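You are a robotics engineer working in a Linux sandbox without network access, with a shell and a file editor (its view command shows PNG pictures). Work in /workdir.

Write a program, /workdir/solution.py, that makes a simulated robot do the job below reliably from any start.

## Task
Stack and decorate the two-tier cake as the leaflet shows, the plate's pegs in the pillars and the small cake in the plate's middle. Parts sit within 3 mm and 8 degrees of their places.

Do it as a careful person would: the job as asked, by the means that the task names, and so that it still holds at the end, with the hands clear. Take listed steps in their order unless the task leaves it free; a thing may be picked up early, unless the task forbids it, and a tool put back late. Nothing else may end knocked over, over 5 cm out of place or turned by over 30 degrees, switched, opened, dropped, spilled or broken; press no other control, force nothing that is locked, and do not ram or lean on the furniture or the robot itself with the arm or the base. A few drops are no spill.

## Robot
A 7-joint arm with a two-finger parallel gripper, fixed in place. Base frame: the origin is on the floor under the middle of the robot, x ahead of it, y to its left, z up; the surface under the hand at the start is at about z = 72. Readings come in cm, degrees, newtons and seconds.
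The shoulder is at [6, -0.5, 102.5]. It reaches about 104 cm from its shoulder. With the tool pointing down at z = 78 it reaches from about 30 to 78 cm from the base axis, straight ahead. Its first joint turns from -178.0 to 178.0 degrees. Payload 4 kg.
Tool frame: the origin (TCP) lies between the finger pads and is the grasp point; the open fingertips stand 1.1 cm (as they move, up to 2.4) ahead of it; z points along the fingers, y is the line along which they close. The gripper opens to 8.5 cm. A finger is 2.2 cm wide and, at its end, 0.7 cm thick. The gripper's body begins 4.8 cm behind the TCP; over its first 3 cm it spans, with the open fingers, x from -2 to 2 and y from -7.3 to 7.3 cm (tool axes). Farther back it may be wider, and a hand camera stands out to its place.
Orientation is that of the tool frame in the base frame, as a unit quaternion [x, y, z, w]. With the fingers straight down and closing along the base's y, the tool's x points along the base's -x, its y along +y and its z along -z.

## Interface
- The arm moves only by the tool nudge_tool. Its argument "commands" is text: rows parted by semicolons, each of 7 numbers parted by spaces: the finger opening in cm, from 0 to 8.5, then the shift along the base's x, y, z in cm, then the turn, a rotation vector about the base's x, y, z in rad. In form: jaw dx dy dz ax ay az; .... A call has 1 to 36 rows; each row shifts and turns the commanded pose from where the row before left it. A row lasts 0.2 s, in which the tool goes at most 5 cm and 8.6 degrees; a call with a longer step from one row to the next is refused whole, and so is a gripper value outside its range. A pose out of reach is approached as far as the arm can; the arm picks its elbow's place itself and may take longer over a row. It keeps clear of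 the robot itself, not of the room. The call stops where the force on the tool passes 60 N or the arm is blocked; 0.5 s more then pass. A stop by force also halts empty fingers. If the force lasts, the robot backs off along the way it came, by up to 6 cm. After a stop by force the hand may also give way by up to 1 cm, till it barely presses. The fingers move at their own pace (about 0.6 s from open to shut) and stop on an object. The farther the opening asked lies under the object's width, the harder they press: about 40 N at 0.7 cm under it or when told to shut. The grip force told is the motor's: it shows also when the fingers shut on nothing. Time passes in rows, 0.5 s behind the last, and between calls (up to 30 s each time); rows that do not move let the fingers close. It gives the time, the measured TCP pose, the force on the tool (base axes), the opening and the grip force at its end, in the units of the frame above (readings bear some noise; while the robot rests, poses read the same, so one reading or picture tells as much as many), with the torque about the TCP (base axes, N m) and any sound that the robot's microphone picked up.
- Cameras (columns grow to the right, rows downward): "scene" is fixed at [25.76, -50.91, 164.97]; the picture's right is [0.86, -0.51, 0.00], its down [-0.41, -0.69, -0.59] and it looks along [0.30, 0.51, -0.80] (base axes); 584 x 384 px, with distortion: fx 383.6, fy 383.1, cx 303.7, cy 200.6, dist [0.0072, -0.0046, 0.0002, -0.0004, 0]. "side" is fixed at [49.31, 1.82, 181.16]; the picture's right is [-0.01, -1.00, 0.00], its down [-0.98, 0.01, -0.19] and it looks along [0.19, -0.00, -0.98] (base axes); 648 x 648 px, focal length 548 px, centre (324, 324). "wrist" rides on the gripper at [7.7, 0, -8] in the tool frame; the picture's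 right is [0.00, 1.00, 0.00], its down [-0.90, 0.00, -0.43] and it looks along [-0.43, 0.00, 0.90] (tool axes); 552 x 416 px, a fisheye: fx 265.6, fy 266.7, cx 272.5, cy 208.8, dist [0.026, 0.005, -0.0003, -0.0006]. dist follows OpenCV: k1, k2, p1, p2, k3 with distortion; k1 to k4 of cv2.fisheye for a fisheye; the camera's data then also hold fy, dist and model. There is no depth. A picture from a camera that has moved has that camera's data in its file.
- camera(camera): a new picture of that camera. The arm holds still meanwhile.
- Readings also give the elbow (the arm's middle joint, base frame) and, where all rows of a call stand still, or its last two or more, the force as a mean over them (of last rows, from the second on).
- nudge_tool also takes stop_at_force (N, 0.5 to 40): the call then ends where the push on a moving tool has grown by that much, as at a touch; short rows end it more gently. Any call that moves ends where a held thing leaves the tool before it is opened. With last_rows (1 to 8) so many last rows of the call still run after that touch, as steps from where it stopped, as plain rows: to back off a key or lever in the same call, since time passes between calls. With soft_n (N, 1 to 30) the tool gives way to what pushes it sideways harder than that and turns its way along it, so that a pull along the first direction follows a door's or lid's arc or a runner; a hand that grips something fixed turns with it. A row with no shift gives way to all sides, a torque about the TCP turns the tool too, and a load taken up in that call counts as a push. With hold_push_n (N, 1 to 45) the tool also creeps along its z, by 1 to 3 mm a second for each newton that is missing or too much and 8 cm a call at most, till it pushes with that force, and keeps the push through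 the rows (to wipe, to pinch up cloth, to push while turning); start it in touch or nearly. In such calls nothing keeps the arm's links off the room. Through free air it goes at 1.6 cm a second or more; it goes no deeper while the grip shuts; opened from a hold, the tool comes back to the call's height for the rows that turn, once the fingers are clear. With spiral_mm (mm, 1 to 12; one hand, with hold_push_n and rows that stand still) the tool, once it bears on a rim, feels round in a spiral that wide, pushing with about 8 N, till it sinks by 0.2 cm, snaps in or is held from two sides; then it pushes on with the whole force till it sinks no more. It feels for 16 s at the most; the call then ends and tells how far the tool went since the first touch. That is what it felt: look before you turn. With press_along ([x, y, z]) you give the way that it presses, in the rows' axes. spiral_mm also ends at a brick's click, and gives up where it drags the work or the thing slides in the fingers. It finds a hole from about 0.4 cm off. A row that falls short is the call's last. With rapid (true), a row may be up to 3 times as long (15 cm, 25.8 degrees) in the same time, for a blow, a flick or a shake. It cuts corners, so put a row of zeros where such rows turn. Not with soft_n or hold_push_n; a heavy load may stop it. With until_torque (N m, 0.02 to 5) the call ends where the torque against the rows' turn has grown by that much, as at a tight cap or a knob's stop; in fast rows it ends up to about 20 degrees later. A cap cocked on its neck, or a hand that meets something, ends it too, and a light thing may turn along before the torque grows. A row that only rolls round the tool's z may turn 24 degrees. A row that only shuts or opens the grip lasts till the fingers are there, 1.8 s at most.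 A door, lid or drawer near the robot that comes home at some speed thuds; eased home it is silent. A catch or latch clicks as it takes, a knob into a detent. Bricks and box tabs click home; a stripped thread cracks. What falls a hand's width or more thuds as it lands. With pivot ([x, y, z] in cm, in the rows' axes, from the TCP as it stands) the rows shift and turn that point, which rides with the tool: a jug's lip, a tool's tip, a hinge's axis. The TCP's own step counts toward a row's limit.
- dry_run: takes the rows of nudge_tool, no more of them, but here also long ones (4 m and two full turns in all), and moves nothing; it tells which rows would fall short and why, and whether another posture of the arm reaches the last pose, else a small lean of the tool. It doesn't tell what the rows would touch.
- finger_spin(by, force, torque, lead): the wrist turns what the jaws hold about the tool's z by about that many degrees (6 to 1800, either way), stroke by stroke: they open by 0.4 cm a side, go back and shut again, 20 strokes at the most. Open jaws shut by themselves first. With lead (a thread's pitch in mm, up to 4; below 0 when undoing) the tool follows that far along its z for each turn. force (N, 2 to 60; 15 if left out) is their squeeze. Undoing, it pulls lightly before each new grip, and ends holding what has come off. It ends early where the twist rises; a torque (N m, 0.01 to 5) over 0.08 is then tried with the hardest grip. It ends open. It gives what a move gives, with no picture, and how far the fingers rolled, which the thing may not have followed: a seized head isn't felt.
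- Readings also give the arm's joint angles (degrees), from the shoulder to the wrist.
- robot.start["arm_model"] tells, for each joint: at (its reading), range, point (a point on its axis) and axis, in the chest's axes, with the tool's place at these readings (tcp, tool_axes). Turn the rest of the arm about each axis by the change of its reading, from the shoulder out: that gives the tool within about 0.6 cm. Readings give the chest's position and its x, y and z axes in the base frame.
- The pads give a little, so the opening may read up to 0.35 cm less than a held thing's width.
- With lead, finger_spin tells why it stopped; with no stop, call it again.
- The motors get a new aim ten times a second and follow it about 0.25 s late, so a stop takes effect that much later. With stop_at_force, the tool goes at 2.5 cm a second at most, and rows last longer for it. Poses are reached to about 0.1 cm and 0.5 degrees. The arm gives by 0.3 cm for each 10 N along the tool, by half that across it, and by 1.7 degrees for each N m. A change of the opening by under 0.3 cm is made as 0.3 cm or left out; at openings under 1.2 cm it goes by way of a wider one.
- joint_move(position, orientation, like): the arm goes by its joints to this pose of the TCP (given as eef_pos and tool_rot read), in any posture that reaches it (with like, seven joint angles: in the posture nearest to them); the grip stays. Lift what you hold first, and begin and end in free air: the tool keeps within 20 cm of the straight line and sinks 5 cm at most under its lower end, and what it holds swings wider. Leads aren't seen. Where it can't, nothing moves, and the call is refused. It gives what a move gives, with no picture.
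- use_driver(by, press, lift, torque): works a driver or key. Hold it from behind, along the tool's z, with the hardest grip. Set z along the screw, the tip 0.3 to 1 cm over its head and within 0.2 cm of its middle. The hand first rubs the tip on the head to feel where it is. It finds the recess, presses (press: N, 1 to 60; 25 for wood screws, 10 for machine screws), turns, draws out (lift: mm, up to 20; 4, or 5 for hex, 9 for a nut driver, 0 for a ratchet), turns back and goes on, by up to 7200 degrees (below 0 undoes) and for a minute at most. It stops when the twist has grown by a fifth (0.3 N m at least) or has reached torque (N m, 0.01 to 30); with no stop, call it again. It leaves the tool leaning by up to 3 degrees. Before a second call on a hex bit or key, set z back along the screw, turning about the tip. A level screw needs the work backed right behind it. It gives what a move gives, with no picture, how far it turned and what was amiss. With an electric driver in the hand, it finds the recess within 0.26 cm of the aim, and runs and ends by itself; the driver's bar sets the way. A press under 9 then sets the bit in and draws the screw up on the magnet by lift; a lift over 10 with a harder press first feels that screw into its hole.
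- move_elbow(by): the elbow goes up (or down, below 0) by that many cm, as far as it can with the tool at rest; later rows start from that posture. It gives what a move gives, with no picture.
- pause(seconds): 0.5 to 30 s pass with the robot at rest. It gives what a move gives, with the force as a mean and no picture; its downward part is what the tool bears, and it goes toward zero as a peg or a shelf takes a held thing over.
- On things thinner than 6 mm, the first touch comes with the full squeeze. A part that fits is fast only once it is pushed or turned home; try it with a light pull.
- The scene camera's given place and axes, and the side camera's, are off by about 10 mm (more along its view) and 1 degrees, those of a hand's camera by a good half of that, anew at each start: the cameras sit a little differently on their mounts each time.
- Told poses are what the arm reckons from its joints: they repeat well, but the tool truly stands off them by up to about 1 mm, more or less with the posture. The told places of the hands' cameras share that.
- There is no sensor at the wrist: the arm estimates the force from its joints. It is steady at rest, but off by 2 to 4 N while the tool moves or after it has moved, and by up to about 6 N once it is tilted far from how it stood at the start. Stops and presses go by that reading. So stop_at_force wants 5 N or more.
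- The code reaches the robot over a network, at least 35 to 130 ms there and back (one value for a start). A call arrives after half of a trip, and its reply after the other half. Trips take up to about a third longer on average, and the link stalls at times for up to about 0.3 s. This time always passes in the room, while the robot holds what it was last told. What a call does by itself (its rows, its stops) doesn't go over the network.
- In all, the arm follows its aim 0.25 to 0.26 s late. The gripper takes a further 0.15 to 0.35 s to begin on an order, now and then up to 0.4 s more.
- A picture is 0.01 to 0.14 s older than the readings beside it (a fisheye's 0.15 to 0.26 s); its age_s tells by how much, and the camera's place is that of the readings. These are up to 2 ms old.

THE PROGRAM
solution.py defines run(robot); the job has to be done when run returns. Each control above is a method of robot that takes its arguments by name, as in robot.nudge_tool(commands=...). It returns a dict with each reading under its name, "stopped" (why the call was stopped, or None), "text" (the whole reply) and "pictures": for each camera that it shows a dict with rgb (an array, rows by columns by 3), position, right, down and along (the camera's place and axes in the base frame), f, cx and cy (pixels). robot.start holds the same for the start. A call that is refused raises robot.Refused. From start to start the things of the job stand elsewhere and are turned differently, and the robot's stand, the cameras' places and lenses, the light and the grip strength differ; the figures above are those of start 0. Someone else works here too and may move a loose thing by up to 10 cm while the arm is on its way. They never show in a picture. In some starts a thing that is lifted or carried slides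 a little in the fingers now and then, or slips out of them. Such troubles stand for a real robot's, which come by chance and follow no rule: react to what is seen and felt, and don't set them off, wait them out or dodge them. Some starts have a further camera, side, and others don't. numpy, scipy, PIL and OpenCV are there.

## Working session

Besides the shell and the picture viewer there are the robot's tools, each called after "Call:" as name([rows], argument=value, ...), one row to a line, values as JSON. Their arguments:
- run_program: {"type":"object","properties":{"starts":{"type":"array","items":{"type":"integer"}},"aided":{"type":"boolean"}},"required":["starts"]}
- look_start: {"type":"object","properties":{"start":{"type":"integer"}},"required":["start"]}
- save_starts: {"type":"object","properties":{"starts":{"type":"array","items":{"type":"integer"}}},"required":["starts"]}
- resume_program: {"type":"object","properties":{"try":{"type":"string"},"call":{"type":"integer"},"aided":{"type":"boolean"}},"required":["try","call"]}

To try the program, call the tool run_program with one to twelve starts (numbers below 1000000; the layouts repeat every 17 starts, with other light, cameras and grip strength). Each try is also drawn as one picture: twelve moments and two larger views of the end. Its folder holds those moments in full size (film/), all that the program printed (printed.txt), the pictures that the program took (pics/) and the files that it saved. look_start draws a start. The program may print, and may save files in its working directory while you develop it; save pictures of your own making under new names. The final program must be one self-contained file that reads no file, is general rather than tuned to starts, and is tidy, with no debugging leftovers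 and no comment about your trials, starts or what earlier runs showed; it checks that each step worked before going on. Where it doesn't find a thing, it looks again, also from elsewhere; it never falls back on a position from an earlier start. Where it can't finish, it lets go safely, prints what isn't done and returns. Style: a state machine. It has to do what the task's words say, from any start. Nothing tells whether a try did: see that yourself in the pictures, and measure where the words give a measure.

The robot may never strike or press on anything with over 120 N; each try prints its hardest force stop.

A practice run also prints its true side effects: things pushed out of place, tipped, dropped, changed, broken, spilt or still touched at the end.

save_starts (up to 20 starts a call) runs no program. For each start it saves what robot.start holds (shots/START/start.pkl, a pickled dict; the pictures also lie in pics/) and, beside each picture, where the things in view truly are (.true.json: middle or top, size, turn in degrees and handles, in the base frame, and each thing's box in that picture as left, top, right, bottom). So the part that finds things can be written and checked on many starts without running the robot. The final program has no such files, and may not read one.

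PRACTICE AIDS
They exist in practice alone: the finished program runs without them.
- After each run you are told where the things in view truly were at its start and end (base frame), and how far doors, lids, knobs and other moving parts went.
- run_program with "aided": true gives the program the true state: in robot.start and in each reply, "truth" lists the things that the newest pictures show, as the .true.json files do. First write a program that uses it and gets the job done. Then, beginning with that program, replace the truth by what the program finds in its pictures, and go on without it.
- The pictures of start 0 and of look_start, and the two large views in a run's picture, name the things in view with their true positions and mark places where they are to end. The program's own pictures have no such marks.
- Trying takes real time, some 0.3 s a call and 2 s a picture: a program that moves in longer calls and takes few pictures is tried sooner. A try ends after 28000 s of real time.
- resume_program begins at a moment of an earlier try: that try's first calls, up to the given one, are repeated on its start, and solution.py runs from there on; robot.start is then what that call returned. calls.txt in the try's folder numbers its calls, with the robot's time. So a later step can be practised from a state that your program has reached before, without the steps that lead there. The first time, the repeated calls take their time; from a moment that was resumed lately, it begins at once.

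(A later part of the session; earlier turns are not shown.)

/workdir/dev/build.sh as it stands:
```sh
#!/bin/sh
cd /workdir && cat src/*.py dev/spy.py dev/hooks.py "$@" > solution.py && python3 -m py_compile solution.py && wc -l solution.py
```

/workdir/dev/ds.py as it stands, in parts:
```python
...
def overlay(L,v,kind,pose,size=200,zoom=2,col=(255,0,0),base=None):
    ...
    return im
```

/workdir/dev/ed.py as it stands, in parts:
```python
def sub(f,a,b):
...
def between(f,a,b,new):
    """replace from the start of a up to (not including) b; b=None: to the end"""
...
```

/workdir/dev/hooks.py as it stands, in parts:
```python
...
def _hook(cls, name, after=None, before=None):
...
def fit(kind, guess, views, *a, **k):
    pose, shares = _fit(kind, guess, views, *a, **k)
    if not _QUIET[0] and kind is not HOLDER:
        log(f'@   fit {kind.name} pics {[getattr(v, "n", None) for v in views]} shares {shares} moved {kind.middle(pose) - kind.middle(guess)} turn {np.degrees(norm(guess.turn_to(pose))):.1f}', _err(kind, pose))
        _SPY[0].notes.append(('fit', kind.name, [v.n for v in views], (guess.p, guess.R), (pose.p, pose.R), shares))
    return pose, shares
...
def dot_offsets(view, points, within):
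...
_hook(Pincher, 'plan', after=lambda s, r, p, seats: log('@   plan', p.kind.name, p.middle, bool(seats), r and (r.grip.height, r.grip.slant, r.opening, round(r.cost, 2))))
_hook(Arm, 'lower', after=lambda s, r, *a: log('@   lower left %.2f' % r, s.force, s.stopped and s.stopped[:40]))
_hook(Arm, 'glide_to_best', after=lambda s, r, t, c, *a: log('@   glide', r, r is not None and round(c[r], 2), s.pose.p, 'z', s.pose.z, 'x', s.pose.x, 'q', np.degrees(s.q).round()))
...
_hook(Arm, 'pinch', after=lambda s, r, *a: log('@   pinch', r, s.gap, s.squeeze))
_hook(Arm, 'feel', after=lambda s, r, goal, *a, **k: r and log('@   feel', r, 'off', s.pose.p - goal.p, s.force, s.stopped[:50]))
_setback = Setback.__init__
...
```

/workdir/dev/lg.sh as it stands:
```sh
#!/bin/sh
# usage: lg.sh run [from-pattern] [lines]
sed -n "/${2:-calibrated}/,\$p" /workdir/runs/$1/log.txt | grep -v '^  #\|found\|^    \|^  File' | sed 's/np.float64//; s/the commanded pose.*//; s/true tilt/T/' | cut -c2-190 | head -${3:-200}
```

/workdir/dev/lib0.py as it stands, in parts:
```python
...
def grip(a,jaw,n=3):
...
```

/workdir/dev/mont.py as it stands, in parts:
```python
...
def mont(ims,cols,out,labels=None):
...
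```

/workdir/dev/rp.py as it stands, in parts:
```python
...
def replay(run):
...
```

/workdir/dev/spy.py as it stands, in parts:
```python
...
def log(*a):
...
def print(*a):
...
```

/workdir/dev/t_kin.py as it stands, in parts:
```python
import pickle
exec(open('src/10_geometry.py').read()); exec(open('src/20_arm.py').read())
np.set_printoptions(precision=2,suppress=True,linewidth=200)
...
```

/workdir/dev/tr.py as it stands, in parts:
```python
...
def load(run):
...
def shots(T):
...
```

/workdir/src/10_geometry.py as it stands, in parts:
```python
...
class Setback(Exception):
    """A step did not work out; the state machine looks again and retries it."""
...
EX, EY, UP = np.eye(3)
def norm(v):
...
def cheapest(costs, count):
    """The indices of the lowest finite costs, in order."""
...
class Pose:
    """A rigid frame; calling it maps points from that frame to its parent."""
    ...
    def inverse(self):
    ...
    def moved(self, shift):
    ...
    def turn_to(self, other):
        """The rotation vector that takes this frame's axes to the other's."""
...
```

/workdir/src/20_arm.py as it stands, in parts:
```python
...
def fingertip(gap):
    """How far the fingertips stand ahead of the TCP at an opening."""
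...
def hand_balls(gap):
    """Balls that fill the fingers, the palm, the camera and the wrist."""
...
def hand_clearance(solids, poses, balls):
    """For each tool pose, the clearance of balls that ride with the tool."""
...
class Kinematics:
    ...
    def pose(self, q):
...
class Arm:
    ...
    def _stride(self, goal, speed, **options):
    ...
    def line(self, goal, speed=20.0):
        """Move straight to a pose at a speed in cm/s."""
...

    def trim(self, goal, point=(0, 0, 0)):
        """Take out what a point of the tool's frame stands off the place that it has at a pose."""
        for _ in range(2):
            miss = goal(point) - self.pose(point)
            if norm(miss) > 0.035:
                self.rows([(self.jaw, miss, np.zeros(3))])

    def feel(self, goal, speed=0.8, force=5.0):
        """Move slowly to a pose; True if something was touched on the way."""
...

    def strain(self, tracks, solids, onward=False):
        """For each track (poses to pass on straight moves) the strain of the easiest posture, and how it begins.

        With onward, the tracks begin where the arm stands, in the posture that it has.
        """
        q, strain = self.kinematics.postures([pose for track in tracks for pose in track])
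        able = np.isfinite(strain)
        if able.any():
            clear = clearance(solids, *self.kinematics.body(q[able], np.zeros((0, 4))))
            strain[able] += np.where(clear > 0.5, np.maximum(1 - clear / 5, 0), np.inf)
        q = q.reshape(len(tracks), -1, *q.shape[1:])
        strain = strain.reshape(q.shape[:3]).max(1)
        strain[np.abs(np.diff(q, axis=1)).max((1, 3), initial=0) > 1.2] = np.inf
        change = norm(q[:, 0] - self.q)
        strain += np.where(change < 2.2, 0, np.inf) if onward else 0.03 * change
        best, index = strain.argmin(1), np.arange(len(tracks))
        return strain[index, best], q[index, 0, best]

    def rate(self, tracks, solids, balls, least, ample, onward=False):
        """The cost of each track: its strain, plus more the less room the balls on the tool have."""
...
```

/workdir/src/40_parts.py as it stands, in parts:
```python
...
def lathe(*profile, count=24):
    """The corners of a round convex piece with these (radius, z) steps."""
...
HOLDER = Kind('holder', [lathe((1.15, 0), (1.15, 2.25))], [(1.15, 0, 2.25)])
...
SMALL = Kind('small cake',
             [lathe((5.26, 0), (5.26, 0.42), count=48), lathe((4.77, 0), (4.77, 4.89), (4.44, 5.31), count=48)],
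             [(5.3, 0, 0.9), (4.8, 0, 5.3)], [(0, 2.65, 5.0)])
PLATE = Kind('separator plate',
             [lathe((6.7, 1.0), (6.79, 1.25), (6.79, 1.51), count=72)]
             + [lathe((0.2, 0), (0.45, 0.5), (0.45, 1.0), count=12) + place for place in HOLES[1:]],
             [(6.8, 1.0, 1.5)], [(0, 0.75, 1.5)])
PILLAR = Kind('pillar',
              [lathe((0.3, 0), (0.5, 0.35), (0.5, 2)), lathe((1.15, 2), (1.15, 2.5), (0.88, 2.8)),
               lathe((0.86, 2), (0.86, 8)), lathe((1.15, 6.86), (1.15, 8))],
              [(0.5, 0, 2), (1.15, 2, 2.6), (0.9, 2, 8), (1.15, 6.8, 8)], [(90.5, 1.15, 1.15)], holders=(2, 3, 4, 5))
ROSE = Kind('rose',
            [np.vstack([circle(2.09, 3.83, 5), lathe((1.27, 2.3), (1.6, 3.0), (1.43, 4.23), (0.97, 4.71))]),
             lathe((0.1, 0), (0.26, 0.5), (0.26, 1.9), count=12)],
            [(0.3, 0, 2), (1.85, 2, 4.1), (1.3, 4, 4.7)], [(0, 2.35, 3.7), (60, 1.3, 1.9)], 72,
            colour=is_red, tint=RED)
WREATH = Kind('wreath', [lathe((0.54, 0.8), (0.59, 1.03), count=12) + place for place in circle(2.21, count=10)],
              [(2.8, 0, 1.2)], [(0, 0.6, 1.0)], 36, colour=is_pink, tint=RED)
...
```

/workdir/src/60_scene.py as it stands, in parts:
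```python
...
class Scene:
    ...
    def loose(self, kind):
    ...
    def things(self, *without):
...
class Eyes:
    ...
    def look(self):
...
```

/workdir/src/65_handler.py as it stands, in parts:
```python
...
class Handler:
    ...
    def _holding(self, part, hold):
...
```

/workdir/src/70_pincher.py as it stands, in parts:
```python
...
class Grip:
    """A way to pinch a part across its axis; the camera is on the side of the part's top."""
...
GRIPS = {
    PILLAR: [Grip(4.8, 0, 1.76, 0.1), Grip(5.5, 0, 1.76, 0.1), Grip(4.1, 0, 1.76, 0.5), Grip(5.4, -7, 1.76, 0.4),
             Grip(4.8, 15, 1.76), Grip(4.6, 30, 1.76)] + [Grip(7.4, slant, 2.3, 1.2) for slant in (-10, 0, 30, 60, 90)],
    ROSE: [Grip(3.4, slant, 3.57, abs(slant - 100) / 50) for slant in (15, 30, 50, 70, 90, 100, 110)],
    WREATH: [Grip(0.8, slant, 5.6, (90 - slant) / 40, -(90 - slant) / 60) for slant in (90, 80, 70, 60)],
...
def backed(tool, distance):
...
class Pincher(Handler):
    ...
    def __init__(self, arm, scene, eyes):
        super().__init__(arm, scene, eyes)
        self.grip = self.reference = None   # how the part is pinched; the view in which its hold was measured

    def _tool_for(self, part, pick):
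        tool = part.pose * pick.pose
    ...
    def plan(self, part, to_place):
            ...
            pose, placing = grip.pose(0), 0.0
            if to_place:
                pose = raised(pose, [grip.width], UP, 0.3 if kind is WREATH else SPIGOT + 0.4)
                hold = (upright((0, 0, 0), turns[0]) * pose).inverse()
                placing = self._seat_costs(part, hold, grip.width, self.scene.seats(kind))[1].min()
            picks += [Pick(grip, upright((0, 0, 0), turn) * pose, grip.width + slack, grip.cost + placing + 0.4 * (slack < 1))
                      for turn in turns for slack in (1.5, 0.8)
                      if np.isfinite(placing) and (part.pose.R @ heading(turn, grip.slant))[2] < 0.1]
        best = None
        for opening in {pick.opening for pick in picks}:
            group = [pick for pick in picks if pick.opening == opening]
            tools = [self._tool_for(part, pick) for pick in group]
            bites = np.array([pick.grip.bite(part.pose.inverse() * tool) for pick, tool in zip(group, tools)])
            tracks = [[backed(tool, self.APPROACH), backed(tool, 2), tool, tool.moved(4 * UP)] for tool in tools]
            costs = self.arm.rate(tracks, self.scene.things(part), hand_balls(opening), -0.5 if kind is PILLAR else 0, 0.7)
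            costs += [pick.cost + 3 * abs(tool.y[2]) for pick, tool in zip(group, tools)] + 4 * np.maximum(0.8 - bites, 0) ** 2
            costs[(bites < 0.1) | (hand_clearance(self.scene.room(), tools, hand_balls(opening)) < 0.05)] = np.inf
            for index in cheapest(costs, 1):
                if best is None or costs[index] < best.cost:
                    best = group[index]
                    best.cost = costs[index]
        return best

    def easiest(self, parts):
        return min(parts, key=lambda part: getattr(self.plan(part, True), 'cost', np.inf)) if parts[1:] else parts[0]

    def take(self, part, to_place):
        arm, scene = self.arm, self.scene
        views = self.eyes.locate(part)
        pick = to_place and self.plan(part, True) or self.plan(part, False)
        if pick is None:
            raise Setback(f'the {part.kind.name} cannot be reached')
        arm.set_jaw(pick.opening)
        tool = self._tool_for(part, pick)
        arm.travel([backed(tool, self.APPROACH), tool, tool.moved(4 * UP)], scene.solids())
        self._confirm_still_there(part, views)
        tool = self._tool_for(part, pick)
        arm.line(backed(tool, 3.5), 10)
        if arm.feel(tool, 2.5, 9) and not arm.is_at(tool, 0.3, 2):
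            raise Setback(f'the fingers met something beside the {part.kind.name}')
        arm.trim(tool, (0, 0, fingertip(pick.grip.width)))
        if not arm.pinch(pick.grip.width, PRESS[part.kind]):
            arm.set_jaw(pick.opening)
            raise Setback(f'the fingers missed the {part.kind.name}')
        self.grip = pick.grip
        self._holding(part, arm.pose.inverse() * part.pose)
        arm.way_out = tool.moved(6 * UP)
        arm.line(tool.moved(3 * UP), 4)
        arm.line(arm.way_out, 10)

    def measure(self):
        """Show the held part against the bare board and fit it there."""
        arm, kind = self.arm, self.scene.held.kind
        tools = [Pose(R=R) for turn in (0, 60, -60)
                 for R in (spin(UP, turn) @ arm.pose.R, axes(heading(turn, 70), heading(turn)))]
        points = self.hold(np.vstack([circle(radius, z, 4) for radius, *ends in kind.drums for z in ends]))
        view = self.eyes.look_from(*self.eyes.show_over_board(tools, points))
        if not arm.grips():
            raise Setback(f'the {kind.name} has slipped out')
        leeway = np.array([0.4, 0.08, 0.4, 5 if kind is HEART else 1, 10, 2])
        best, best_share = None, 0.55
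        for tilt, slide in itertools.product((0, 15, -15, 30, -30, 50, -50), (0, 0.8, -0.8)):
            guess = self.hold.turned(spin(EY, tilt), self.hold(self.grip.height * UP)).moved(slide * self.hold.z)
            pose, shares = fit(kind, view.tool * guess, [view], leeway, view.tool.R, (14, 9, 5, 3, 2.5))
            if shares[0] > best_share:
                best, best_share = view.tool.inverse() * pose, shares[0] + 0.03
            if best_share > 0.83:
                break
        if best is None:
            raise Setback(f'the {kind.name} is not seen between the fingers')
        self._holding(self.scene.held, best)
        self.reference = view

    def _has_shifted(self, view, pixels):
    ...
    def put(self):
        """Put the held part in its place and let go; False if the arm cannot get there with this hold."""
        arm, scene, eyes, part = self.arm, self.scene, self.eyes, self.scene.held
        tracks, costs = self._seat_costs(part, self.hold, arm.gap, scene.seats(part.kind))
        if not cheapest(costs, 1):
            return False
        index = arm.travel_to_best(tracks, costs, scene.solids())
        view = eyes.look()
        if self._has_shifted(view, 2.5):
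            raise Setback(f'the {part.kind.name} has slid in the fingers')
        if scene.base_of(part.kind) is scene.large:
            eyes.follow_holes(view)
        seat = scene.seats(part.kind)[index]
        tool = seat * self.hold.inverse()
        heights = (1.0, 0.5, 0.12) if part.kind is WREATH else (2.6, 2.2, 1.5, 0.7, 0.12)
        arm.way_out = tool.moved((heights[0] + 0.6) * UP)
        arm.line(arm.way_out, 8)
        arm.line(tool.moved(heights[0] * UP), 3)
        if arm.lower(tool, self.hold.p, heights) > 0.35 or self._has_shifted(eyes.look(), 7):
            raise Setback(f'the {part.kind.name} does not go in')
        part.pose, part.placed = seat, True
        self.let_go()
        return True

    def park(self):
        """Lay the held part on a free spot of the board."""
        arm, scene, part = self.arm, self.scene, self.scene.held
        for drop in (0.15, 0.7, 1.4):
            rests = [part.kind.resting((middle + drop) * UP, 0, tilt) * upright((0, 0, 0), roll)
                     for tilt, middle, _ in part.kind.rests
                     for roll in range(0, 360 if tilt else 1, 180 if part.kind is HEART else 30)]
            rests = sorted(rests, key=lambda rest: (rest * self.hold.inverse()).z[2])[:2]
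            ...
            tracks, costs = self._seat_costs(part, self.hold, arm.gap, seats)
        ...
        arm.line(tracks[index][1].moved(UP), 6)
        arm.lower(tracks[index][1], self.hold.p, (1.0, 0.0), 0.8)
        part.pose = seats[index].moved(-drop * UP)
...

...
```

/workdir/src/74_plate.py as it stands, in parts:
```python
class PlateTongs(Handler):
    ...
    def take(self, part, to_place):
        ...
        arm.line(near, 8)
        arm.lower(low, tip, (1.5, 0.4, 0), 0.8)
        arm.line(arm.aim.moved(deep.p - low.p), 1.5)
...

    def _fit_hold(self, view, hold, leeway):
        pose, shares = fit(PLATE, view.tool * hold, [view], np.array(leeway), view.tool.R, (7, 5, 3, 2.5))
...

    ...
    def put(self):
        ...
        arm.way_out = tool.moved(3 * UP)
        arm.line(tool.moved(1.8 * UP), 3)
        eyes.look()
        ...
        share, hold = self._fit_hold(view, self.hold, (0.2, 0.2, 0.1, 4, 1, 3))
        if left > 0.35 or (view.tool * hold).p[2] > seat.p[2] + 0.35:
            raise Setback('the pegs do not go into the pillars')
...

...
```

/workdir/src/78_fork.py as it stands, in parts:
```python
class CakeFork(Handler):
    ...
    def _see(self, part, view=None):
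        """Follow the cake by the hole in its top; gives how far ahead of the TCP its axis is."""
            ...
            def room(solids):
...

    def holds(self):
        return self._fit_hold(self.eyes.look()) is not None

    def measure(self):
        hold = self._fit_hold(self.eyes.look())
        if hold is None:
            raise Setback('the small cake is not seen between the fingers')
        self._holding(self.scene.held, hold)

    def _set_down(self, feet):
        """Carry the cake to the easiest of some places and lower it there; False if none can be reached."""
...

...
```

```bash
cd /workdir && sh dev/lg.sh 029_start14 "== take pillar" 12 | grep -v "plan\|flat" | cut -c1-165; echo ...;  sh dev/lg.sh 029_start14 "drift inf" 40 | grep -v "RINT\|flat" | cut -c1-165 | tail -n +2 | head -26; sed -n '/#15[0-9] /p;/#16[0-3] /p' runs/029_start14/log.txt | cut -c1-110
python3 - <<'EOF'
import sys; sys.path.insert(0,'/workdir/dev')
import tr,cv2; from mont import mont
A=tr.shots(tr.load('029_start4')); B=tr.shots(tr.load('029_start14'))
L=[(A,56),(A,57),(A,59),(A,65),(A,72),(B,26),(B,44),(B,45),(B,51)]
mont([cv2.resize(S[i]['pic']['rgb'],None,fx=.75,fy=.75,interpolation=cv2.INTER_AREA) for S,i in L],3,'/workdir/v/m.png',[str(i) for S,i in L])
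EOF
```

```text
 == take pillar [59.76 19.05 74.29] call 115 pic 21
   fit pillar pics [21, 22] shares [0.98 0.98] moved [-0.03 -0.04 -0.08] turn 0.1 at [59.73 19.01 74.21] tilt 90 err [-0.07  0.01  0.11] T 90 yaw -28.0
   fit pillar pics [21, 22] shares [0.93 0.81] moved [ 0.02 -0.    0.01] turn 0.9 at [64.2  17.92 77.28] tilt 0 err [-0.1   0.02  0.08] T 0 yaw -90.0
   fit pillar pics [21, 22] shares [0.84 0.68] moved [-0.18 -0.05 -0.07] turn 1.9 at [59.08 26.78 74.04] tilt 97 err [-0.02  0.08  0.04] T 96 yaw -176.0
   fit pillar pics [21, 22, 23] shares [0.99 0.99 0.82] moved [-0.01  0.    0.08] turn 0.4 at [59.73 19.02 74.23] tilt 90 err [-0.07  0.02  0.13] T 90 yaw -28.0
   pinch True 1.63 26.9
   hold pillar [-0.27 -0.03  2.01] z [ 0.87 -0.   -0.5 ] x [-0. -1. -0.] at [59.74 19.02 74.15] tilt 90 err [-0.06  0.02  0.05] T 90 yaw -28.0 my yaw -27.9
 == measure pillar [59.74 19.02 74.15] call 143 pic 24
   fit pillar pics [24] shares [0.98] moved [-0.02  0.03  0.08] turn 0.8 at [54.52 18.38 80.17] tilt 39 err [-0.08  0.08  0.07] T 40 yaw 58.0
...
 SETBACK the pillar has slid in the fingers
 == recover pillar [59.1  26.78 74.15] call 324 pic 46
 == measure pillar [59.1  26.78 74.15] call 326 pic 46
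   fit pillar pics [46] shares [0.97] moved [-0.06 -0.1  -0.4 ] turn 8.3 at [ 42.95 -21.52  79.66] tilt 68 err [-0.05 -0.02  0.06] T 68 yaw 146.0
   hold pillar [-0.95 -0.03  2.27] z [ 1.   -0.   -0.04] x [-0. -1. -0.] at [ 42.95 -21.52  79.66] tilt 68 err [-0.05 -0.02  0.06] T 68 yaw 146.0 my yaw 150.4
 == put pillar [59.1  26.78 74.15] call 335 pic 47
   drift 0.0
   dots pic 47 z 80.8 [-, -]
   lower left 0.22 [-7.8 -6.1  7. ] None
   drift 1.0
 == check pillar [ 48.58 -11.01  82.75] call 364 pic 49
   dots pic 49 z 86.8 [[0.07, 0.01]]
   dots pic 50 z 86.8 [[0.02, -0.09]]
 == take pillar [62.51  7.85 74.15] call 375 pic 51
   fit pillar pics [51, 52] shares [0.97 0.93] moved [-0.01 -0.02  0.05] turn 0.5 at [62.5   7.84 74.2 ] tilt 91 err [-0.    0.04  0.1 ] T 91 yaw 138.0
   plan pillar [62.5   7.84 74.15] True (5.5, 0, 2.56, (2.15))
   fit pillar pics [51, 52, 53] shares [0.96 0.93 0.76] moved [-0.01 -0.01  0.06] turn 0.4 at [62.49  7.83 74.21] tilt 91 err [-0.01  0.03  0.11] T 91 yaw 138.0
   feel True off [ 0.13 -0.04  1.99] [-1.8 -2.2  2. ] stopped in row 6: the force on the tool changed by
 SETBACK the fingers met something beside the pillar
 == recover pillar [62.49  7.83 74.15] call 398 pic 54
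 == survey pillar [62.49  7.83 74.15] call 399 pic 54
   fit large cake pics [56, 59, 58, 55] shares [0.89 0.67 0.63 0.47] moved [-0.04  0.02  0.12] turn 0.0 at [51.92 -7.56 77.01] tilt 0 err [-0.08  0.04  0.21] T 0 yaw
 == take pillar [62.49  7.84 74.3 ] call 423 pic 60
   fit pillar pics [60, 61] shares [0.99 0.9 ] moved [-0.   -0.01 -0.03] turn 0.2 at [62.49  7.83 74.27] tilt 91 err [-0.01  0.03  0.17] T 91 yaw 138.0
   plan pillar [62.46  7.86 74.15] True (5.5, 0, 2.56, (2.3))
   fit pillar pics [60, 61, 62] shares [0.99 0.89 0.84] moved [ 0.02 -0.02  0.11] turn 0.3 at [62.49  7.83 74.26] tilt 91 err [-0.01  0.03  0.16] T 91 yaw 138.0
  #150 joint t=229.3 p=[53.27, 3.15, 90.93] gap=1.63/26.5 F=[-0.1, 0.5, 0.4] 
  #151 joint t=236.7 p=[55.32, -14.29, 95.98] gap=1.63/26.5 F=[-2.7, -2.3, 2.3] 
  #152 joint t=237.9 p=[55.38, -14.19, 87.9] gap=1.63/26.5 F=[-1.1, -2.7, 2.6] 
  #153 nudge t=238.7 p=[55.27, -14.28, 88.08] gap=1.63/26.7 F=[-1.7, -2.7, 3.7] 
  #155 camera 25
  #156 nudge t=241.0 p=[55.39, -12.6, 87.24] gap=1.63/26.9 F=[-1.4, -2.9, 3.0] 
  #157 nudge t=242.0 p=[55.36, -12.58, 86.65] gap=1.63/26.3 F=[-2.5, -3.5, 3.0] 
  #158 nudge t=242.8 p=[55.45, -12.52, 86.52] gap=1.63/27.0 F=[-2.6, -3.6, 1.3] 
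  #159 nudge t=243.7 p=[55.35, -12.59, 86.66] gap=1.63/27.0 F=[-2.1, -3.6, 1.5] 
  #160 nudge t=245.7 p=[55.35, -12.55, 86.15] gap=1.63/26.3 F=[-1.7, -3.1, 2.8] 
  #161 nudge t=246.5 p=[55.35, -12.55, 86.16] gap=1.63/27.0 F=[-1.7, -3.2, 2.8] 
  #162 nudge t=247.3 p=[55.47, -12.55, 86.2] gap=1.63/27.0 F=[-2.0, -4.5, 3.4] 
  #163 nudge t=250.7 p=[55.48, -12.62, 85.56] gap=1.63/26.7 F=[-2.1, -5.1, 3.5] stopped in row 12: the force o
```

View /workdir/v/m.png

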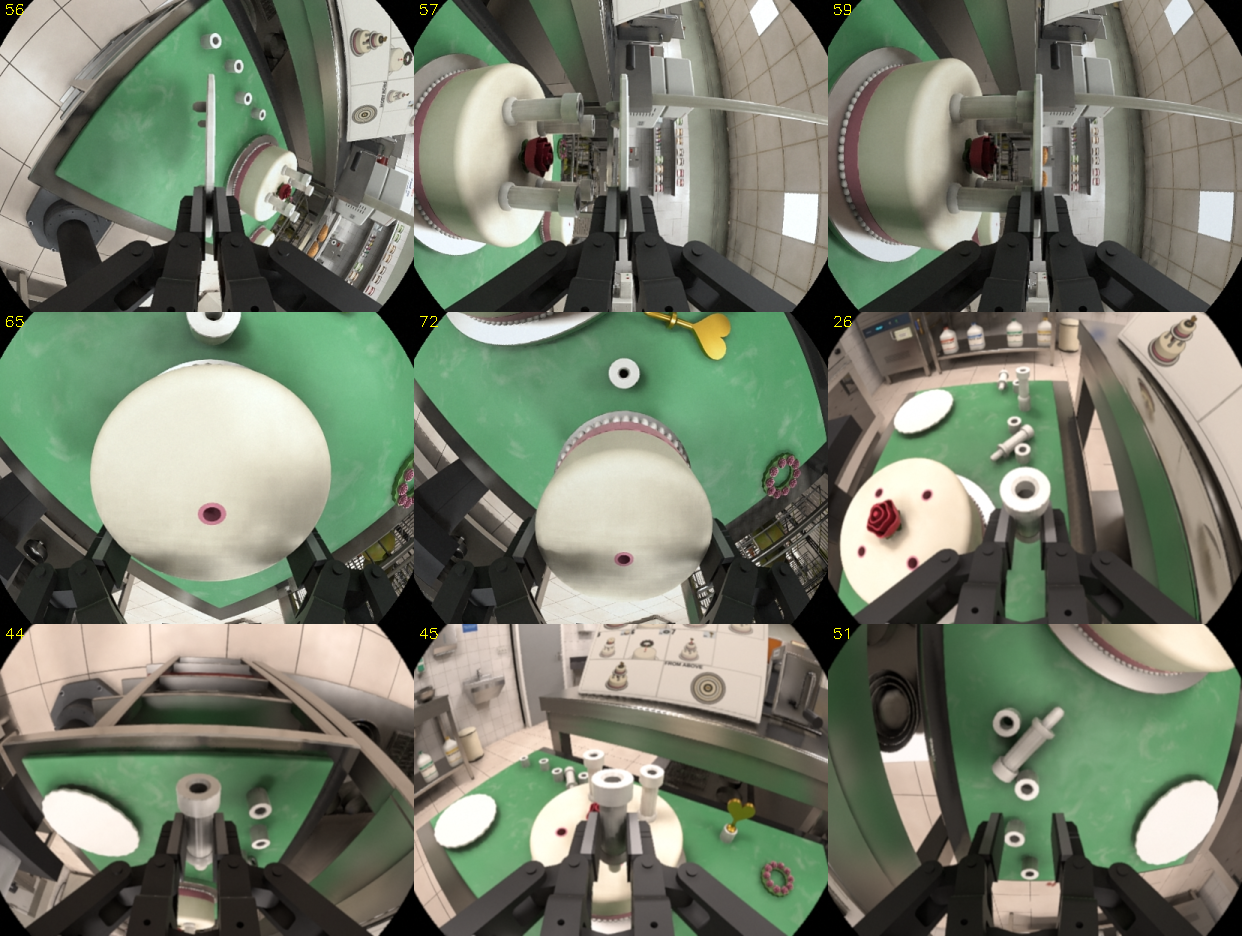

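```bash
cd /workdir && cat > dev/t2.py <<'EOF'
import sys; sys.path.insert(0,'/workdir/dev')
from rp import *
V,N=replay('029_start4')
f=[n for n in N if n[0]=='fit' and n[2]==[72]][0]
ims=[overlay(L,V[72],SMALL,Pose(*f[3]),330,1.5),overlay(L,V[72],SMALL,Pose(*f[4]),330,1.5)]
F=[n for n in N if n[0]=='fit' and n[2]==[56]]; print([round(float(n[5][0]),2) for n in F])
f=max(F,key=lambda n:n[5][0]); v=V[56]
im=overlay(L,v,PLATE,Pose(*f[4]),330,3)[150:645,250:745]; ims.append(im)
mont(ims,3,'/workdir/v/m.png',['guess','fit','plate'])
EOF
python3 dev/t2.py
```

```text
[0.73, 0.77, 0.77, 0.84, 0.91, 0.9, 0.87, 0.79, 0.78, 0.69, 0.7, 0.69, 0.72, 0.72, 0.75, 0.72, 0.67, 0.7]
```

View /workdir/v/m.png

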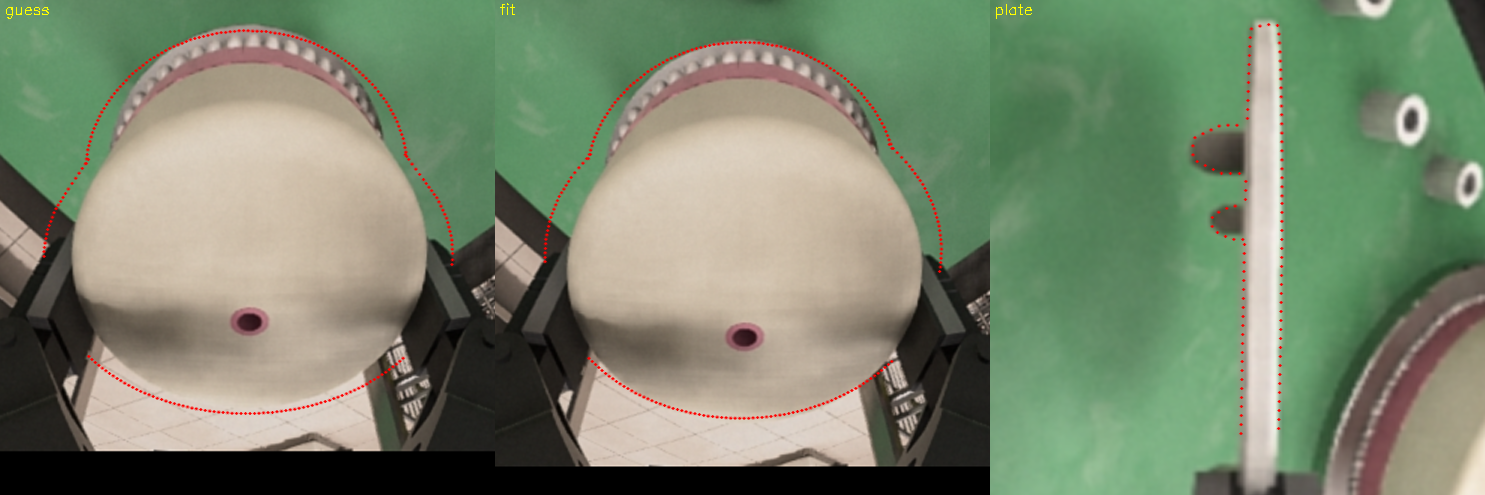

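```bash
cd /workdir && python3 - <<'EOF'
import sys; sys.path.insert(0,'/workdir/dev')
from ed import *
sub('src/40_parts.py',"lathe((0.2, 0), (0.45, 0.5), (0.45, 1.0), count=12)","lathe((0.17, 0), (0.4, 0.45), (0.4, 1.0), count=12)")
between('src/20_arm.py','    def trim(self','    def strain(','''    def feel(self, goal, speed, force):
        """Move slowly to a pose; True if something was touched on the way."""
        while not (self._stride(goal, speed, stop_at_force=force) or self.stopped):
            pass
        return bool(self.stopped)

    def creep(self, goals, point, speed, force=6.0):
        """Feel through some poses, steering a point (tool frame) by its readings; gives how far short it ends."""
        for goal in goals:
            if self.feel(self.aim.moved(goal(point) - self.pose(point)), speed, force):
                break
        return norm(goals[-1](point) - self.pose(point))

    def lower(self, goal, point, heights, speed=0.35):
        """Creep down through some heights over a pose."""
        return self.creep([goal.moved(height * UP) for height in heights], point, speed)

''')
f='src/70_pincher.py'
between(f,"    PILLAR: [Grip(4.8","    ROSE: [Grip","""    PILLAR: [Grip(4.8, 0, 1.76), Grip(5.5, 0, 1.76), Grip(4.1, 0, 1.76, 0.4), Grip(5.4, -7, 1.76, 0.3),
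             Grip(4.8, 12, 1.76, 0.1), Grip(4.6, 30, 1.76, 1.0), Grip(2.3, 0, 2.3, 1.2), Grip(0.9, 0, 1.0, 1.5),
             Grip(7.4, 0, 2.3, 1.5, -0.7)] + [Grip(7.4, slant, 2.3, 1.2) for slant in (-10, 0, 30, 60, 90)],
""")
sub(f,"""        self.grip = self.reference = None   # how the part is pinched; the view in which its hold was measured
""","""        self.grip = self.reference = None   # how the part is pinched; the view in which its hold was measured
        self.tried = []                     # the tool poses of earlier picks
""")
between(f,"        best = None\n        for opening in","    def easiest","""        best = None
        for opening in {pick.opening for pick in picks}:
            group = [pick for pick in picks if pick.opening == opening]
            costs = self._pick_costs(part, group, hand_balls(opening))
            for index in cheapest(costs, 1):
                if best is None or costs[index] < best.cost:
                    best = group[index]
                    best.cost = costs[index]
        return best

    def _pick_costs(self, part, picks, balls):
        \"\"\"The fingers may brush loose pillars aside, but nothing else; a pick that failed is not readily repeated.\"\"\"
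        scene = self.scene
        yielding = [other for other in scene.loose(PILLAR) if other is not part and other.pose.z[2] < 0.8]
        solids = scene.things(part, *yielding) + [lambda points, solid=solid: 0.4 + 0.5 * solid(points)
                                                  for other in yielding for solid in PILLAR.solids(other.pose)]
        tools = [self._tool_for(part, pick) for pick in picks]
        tracks = [[backed(tool, self.APPROACH), backed(tool, 2), backed(tool, 1), tool, tool.moved(4 * UP)] for tool in tools]
        costs = self.arm.rate(tracks, solids, balls, 0.05, 0.7)
        for index, (pick, tool) in enumerate(zip(picks, tools)):
            bite = pick.grip.bite(part.pose.inverse() * tool)
            repeats = sum(norm(tool.p - old.p) < 0.6 and norm(tool.turn_to(old)) < 0.3 for old in self.tried)
            costs[index] += pick.cost + 3 * abs(tool.y[2]) + 3 * repeats + (4 * max(0.8 - bite, 0) ** 2 if bite > 0.1 else np.inf)
        return np.where(hand_clearance(scene.room(), tools, balls) > 0.05, costs, np.inf)

""")
between(f,"        arm.line(backed(tool, 3.5), 10)","        if not arm.pinch","""        self.tried.append(tool)
        arm.line(backed(tool, 3.5), 10)
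        if arm.creep([backed(tool, left) for left in (1.2, 0.4, 0)], (0, 0, fingertip(pick.grip.width)), 2, 9) > 0.3:
            raise Setback(f'the fingers met something beside the {part.kind.name}')
""")
sub(f,"""            if best_share > 0.83:""","""            if best_share > (0.9 if tilt or slide else 0.75):""")
between(f,"        heights = (1.0","        part.pose, part.placed = seat, True","""        heights = (1.2, 0.6, 0.1) if part.kind is WREATH else (3.0, 2.6, 2.2, 1.5, 0.8, 0.1)
        arm.way_out = tool.moved((heights[0] + 0.5) * UP)
        arm.line(arm.way_out, 6)
        if arm.lower(tool, self.hold.p, heights) > 0.3 or self._has_shifted(eyes.look(), 7):
            raise Setback(f'the {part.kind.name} does not go in')
""")
sub(f,"(1.0, 0.0), 0.8)","(0.4, 0), 0.8)")
f='src/74_plate.py'
sub(f,"arm.lower(low, tip, (1.5, 0.4, 0), 0.8)","arm.lower(low, tip, (0.8, 0.3, 0), 0.8)")
between(f,"        arm.line(tool.moved(1.8 * UP), 3)","        view = eyes.look()","""        arm.line(tool.moved(2.2 * UP), 3)
        left = arm.lower(tool, self.hold.p, (1.7, 1.2, 0.6, 0.05))
""")
sub(f,"if left > 0.35 or","if left > 0.3 or")
f='src/78_fork.py'
between(f,"    def _fit_hold(self","    def _set_down","""    def holds(self):
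        return not np.isnan(dot_offsets(self.eyes.look(), (self.arm.pose * self.hold)([SMALL.height * UP]), 1.5)[0, 0])

    def measure(self):
        part = self.scene.held
        part.pose = self.arm.pose * self.hold
        self._see(part)
        self._holding(part, self.arm.pose.inverse() * part.pose)

""")
sub('dev/hooks.py',"""_hook(Arm, 'lower', after=lambda s, r, *a: log('@   lower left %.2f' % r, s.force, s.stopped and s.stopped[:40]))""",
"""_CR = []
_hook(Arm, 'creep', before=lambda s, goals, point, *a: _CR.__setitem__(slice(None), [list(goals), point, []]), after=lambda s, r, *a: log('@   creep left %.2f' % r, ' '.join(_CR[2]), s.force, s.stopped and s.stopped[:30]))""")
sub('dev/hooks.py',"""r and log('@   feel', r, 'off', s.pose.p - goal.p, s.force, s.stopped[:50]))""","""_CR[2].append('(%d,%d,%d)' % tuple(np.round(100 * (s.pose(_CR[1]) - _CR[0].pop(0)(_CR[1]))))))""")
sub('dev/hooks.py',"    if not _QUIET[0] and kind is not HOLDER:\n        log(","    if not _QUIET[0] and kind is not HOLDER:\n        (len(views) == 1 and kind is PLATE and len(a) == 3 and a[0][0] == 0.3) or log(")
EOF
cat > dev/lg.sh <<'EOF'
#!/bin/sh
# usage: lg.sh run [from-pattern] [lines] [grep -v pattern]
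sed -n "/${2:-calibrated}/,\$p" /workdir/runs/$1/log.txt | grep -v '^  #\|found\|^    \|^  File\|^PRINT' | grep -v "${4:-XXXX}" | sed 's/np.float64//; s/the commanded pose.*//; s/true tilt/T/; s/separator //; s/small cake/small/; s/\[ */[/g; s/ *\]/]/g; s/  */ /g' | cut -c3-170 | head -${3:-200}
EOF
sh dev/build.sh
```

```text
2068 solution.py
```

Call:
run_program(starts=[4,14], aided=true)

```text
start 4: the program did not end by itself; ended at 11530 s after 14702 calls; force stops 0; side effects: cake upper is still touched; picture: runs/030_start4/film.png
truly, at the start (base frame, cm): large iced cake middle [64.9, 2.2, 76.8], turned 95.0 degrees; cake pillar middle [64.6, 15.9, 74.1], turned 74.0 degrees; cake pillar middle [67.9, 21.6, 74.1], turned -25.0 degrees; cake pillar middle [71.6, 21.5, 77.2], turned -89.0 degrees; cake pillar middle [47.2, 0.9, 74.1], turned 178.0 degrees; sugar rose middle [52.0, -12.4, 75.3], turned -89.0 degrees; separator plate middle [54.7, 31.0, 73.7], turned 114.0 degrees; small iced cake middle [52.6, -24.1, 75.6], turned 60.0 degrees; sugar wreath middle [70.8, -32.1, 73.6], turned 119.0 degrees; heart topper middle [68.9, -13.0, 73.7], turned 39.0 degrees; green prep board middle [62.4, 1.8, 73.6], turned -89.0 degrees
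truly, at the end (base frame, cm): large iced cake middle [67.4, 4.1, 76.8], turned 92.0 degrees; cake pillar middle [64.0, 7.4, 82.7], turned 85.0 degrees; cake pillar middle [64.1, 0.6, 82.7], turned 99.0 degrees; cake pillar middle [70.7, 7.5, 82.7], turned -119.0 degrees; cake pillar middle [70.9, 0.7, 82.7], turned 158.0 degrees; sugar rose middle [67.4, 4.0, 81.0], turned -96.0 degrees; separator plate middle [67.4, 4.1, 86.4], turned 91.0 degrees; small iced cake middle [69.6, 33.4, 75.6], turned 57.0 degrees; sugar wreath middle [71.4, -30.7, 73.6], turned 116.0 degrees; heart topper middle [70.6, -11.4, 73.7], turned 37.0 degrees; green prep board middle [65.0, 3.9, 73.6], turned -92.0 degrees; two-tier cake leaflet middle [98.0, 13.4, 100.6], turned -88.0 degrees
truly, parts that move: pasta roller crank turns from 0 (shut) to 360 (open) degrees: -0 at the start, -0 to -0 on the way, -0 at the end; pasta roller front roll turns from 0 (shut) to 360 (open) degrees: 0 at the start, 0 to 0 on the way, 0 at the end; pasta roller back roll turns from 0 (shut) to 360 (open) degrees: -0 at the start, -0 to -0 on the way, -0 at the end; cooking apple basket slides from 0 (shut) to 250 (open) mm: 0 at the start, 0 to 0 on the way, 0 at the end
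Setback: the pillar does not go in.
Setback: the small cake is not seen between the fingers.

start 14: the program ran to its end; ended at 1191 s after 806 calls; force stops 0; side effects: none; picture: runs/030_start14/film.png
truly, at the start (base frame, cm): large iced cake middle [51.9, -7.7, 76.8], turned -90.0 degrees; cake pillar middle [62.5, 7.8, 74.1], turned 138.0 degrees; cake pillar middle [64.3, 17.9, 77.2], turned -90.0 degrees; cake pillar middle [59.3, 26.7, 74.0], turned -177.0 degrees; cake pillar middle [59.8, 19.0, 74.1], turned -28.0 degrees; sugar rose middle [52.0, -33.4, 75.3], turned 98.0 degrees; separator plate middle [42.9, 18.3, 73.7], turned 124.0 degrees; small iced cake middle [40.4, -37.2, 75.6], turned -153.0 degrees; sugar wreath middle [59.2, -31.4, 73.6], turned -45.0 degrees; heart topper middle [64.0, -22.1, 76.9], turned -90.0 degrees; green prep board middle [53.4, -7.7, 73.6], turned -90.0 degrees; two-tier cake leaflet middle [88.6, -1.9, 100.6], turned -90.0 degrees
truly, at the end (base frame, cm): large iced cake middle [52.6, -7.4, 76.8], turned -88.0 degrees; cake pillar middle [49.1, -4.1, 82.7], turned 6.0 degrees; cake pillar middle [55.9, -3.9, 82.7], turned -119.0 degrees; cake pillar middle [56.1, -10.7, 82.7], turned 125.0 degrees; cake pillar middle [49.3, -10.9, 82.7], turned 155.0 degrees; sugar rose middle [52.6, -7.4, 81.0], turned 148.0 degrees; separator plate middle [52.6, -7.5, 86.4], turned 92.0 degrees; small iced cake middle [52.8, -7.5, 89.8], turned -173.0 degrees; sugar wreath middle [52.9, -7.5, 93.1], turned 3.0 degrees; heart topper middle [52.8, -7.4, 94.2], turned -89.0 degrees; green prep board middle [54.1, -7.4, 73.6], turned -89.0 degrees; two-tier cake leaflet middle [88.6, -1.9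, 100.6], turned -90.0 degrees; pasta roller crank middle [85.3, -34.5, 92.8], turned to -0.0 degrees (shut 0.0, open 360.0)
truly, parts that move: pasta roller crank turns from 0 (shut) to 360 (open) degrees: -0 at the start, -0 to -0 on the way, -0 at the end; cooking apple basket slides from 0 (shut) to 250 (open) mm: 0 at the start, 0 to 0 on the way, 0 at the end
Setback: the wreath is not where it was.
Setback: no heart is seen.
Setback: the heart does not go in.
The cake is stacked and decorated.
```

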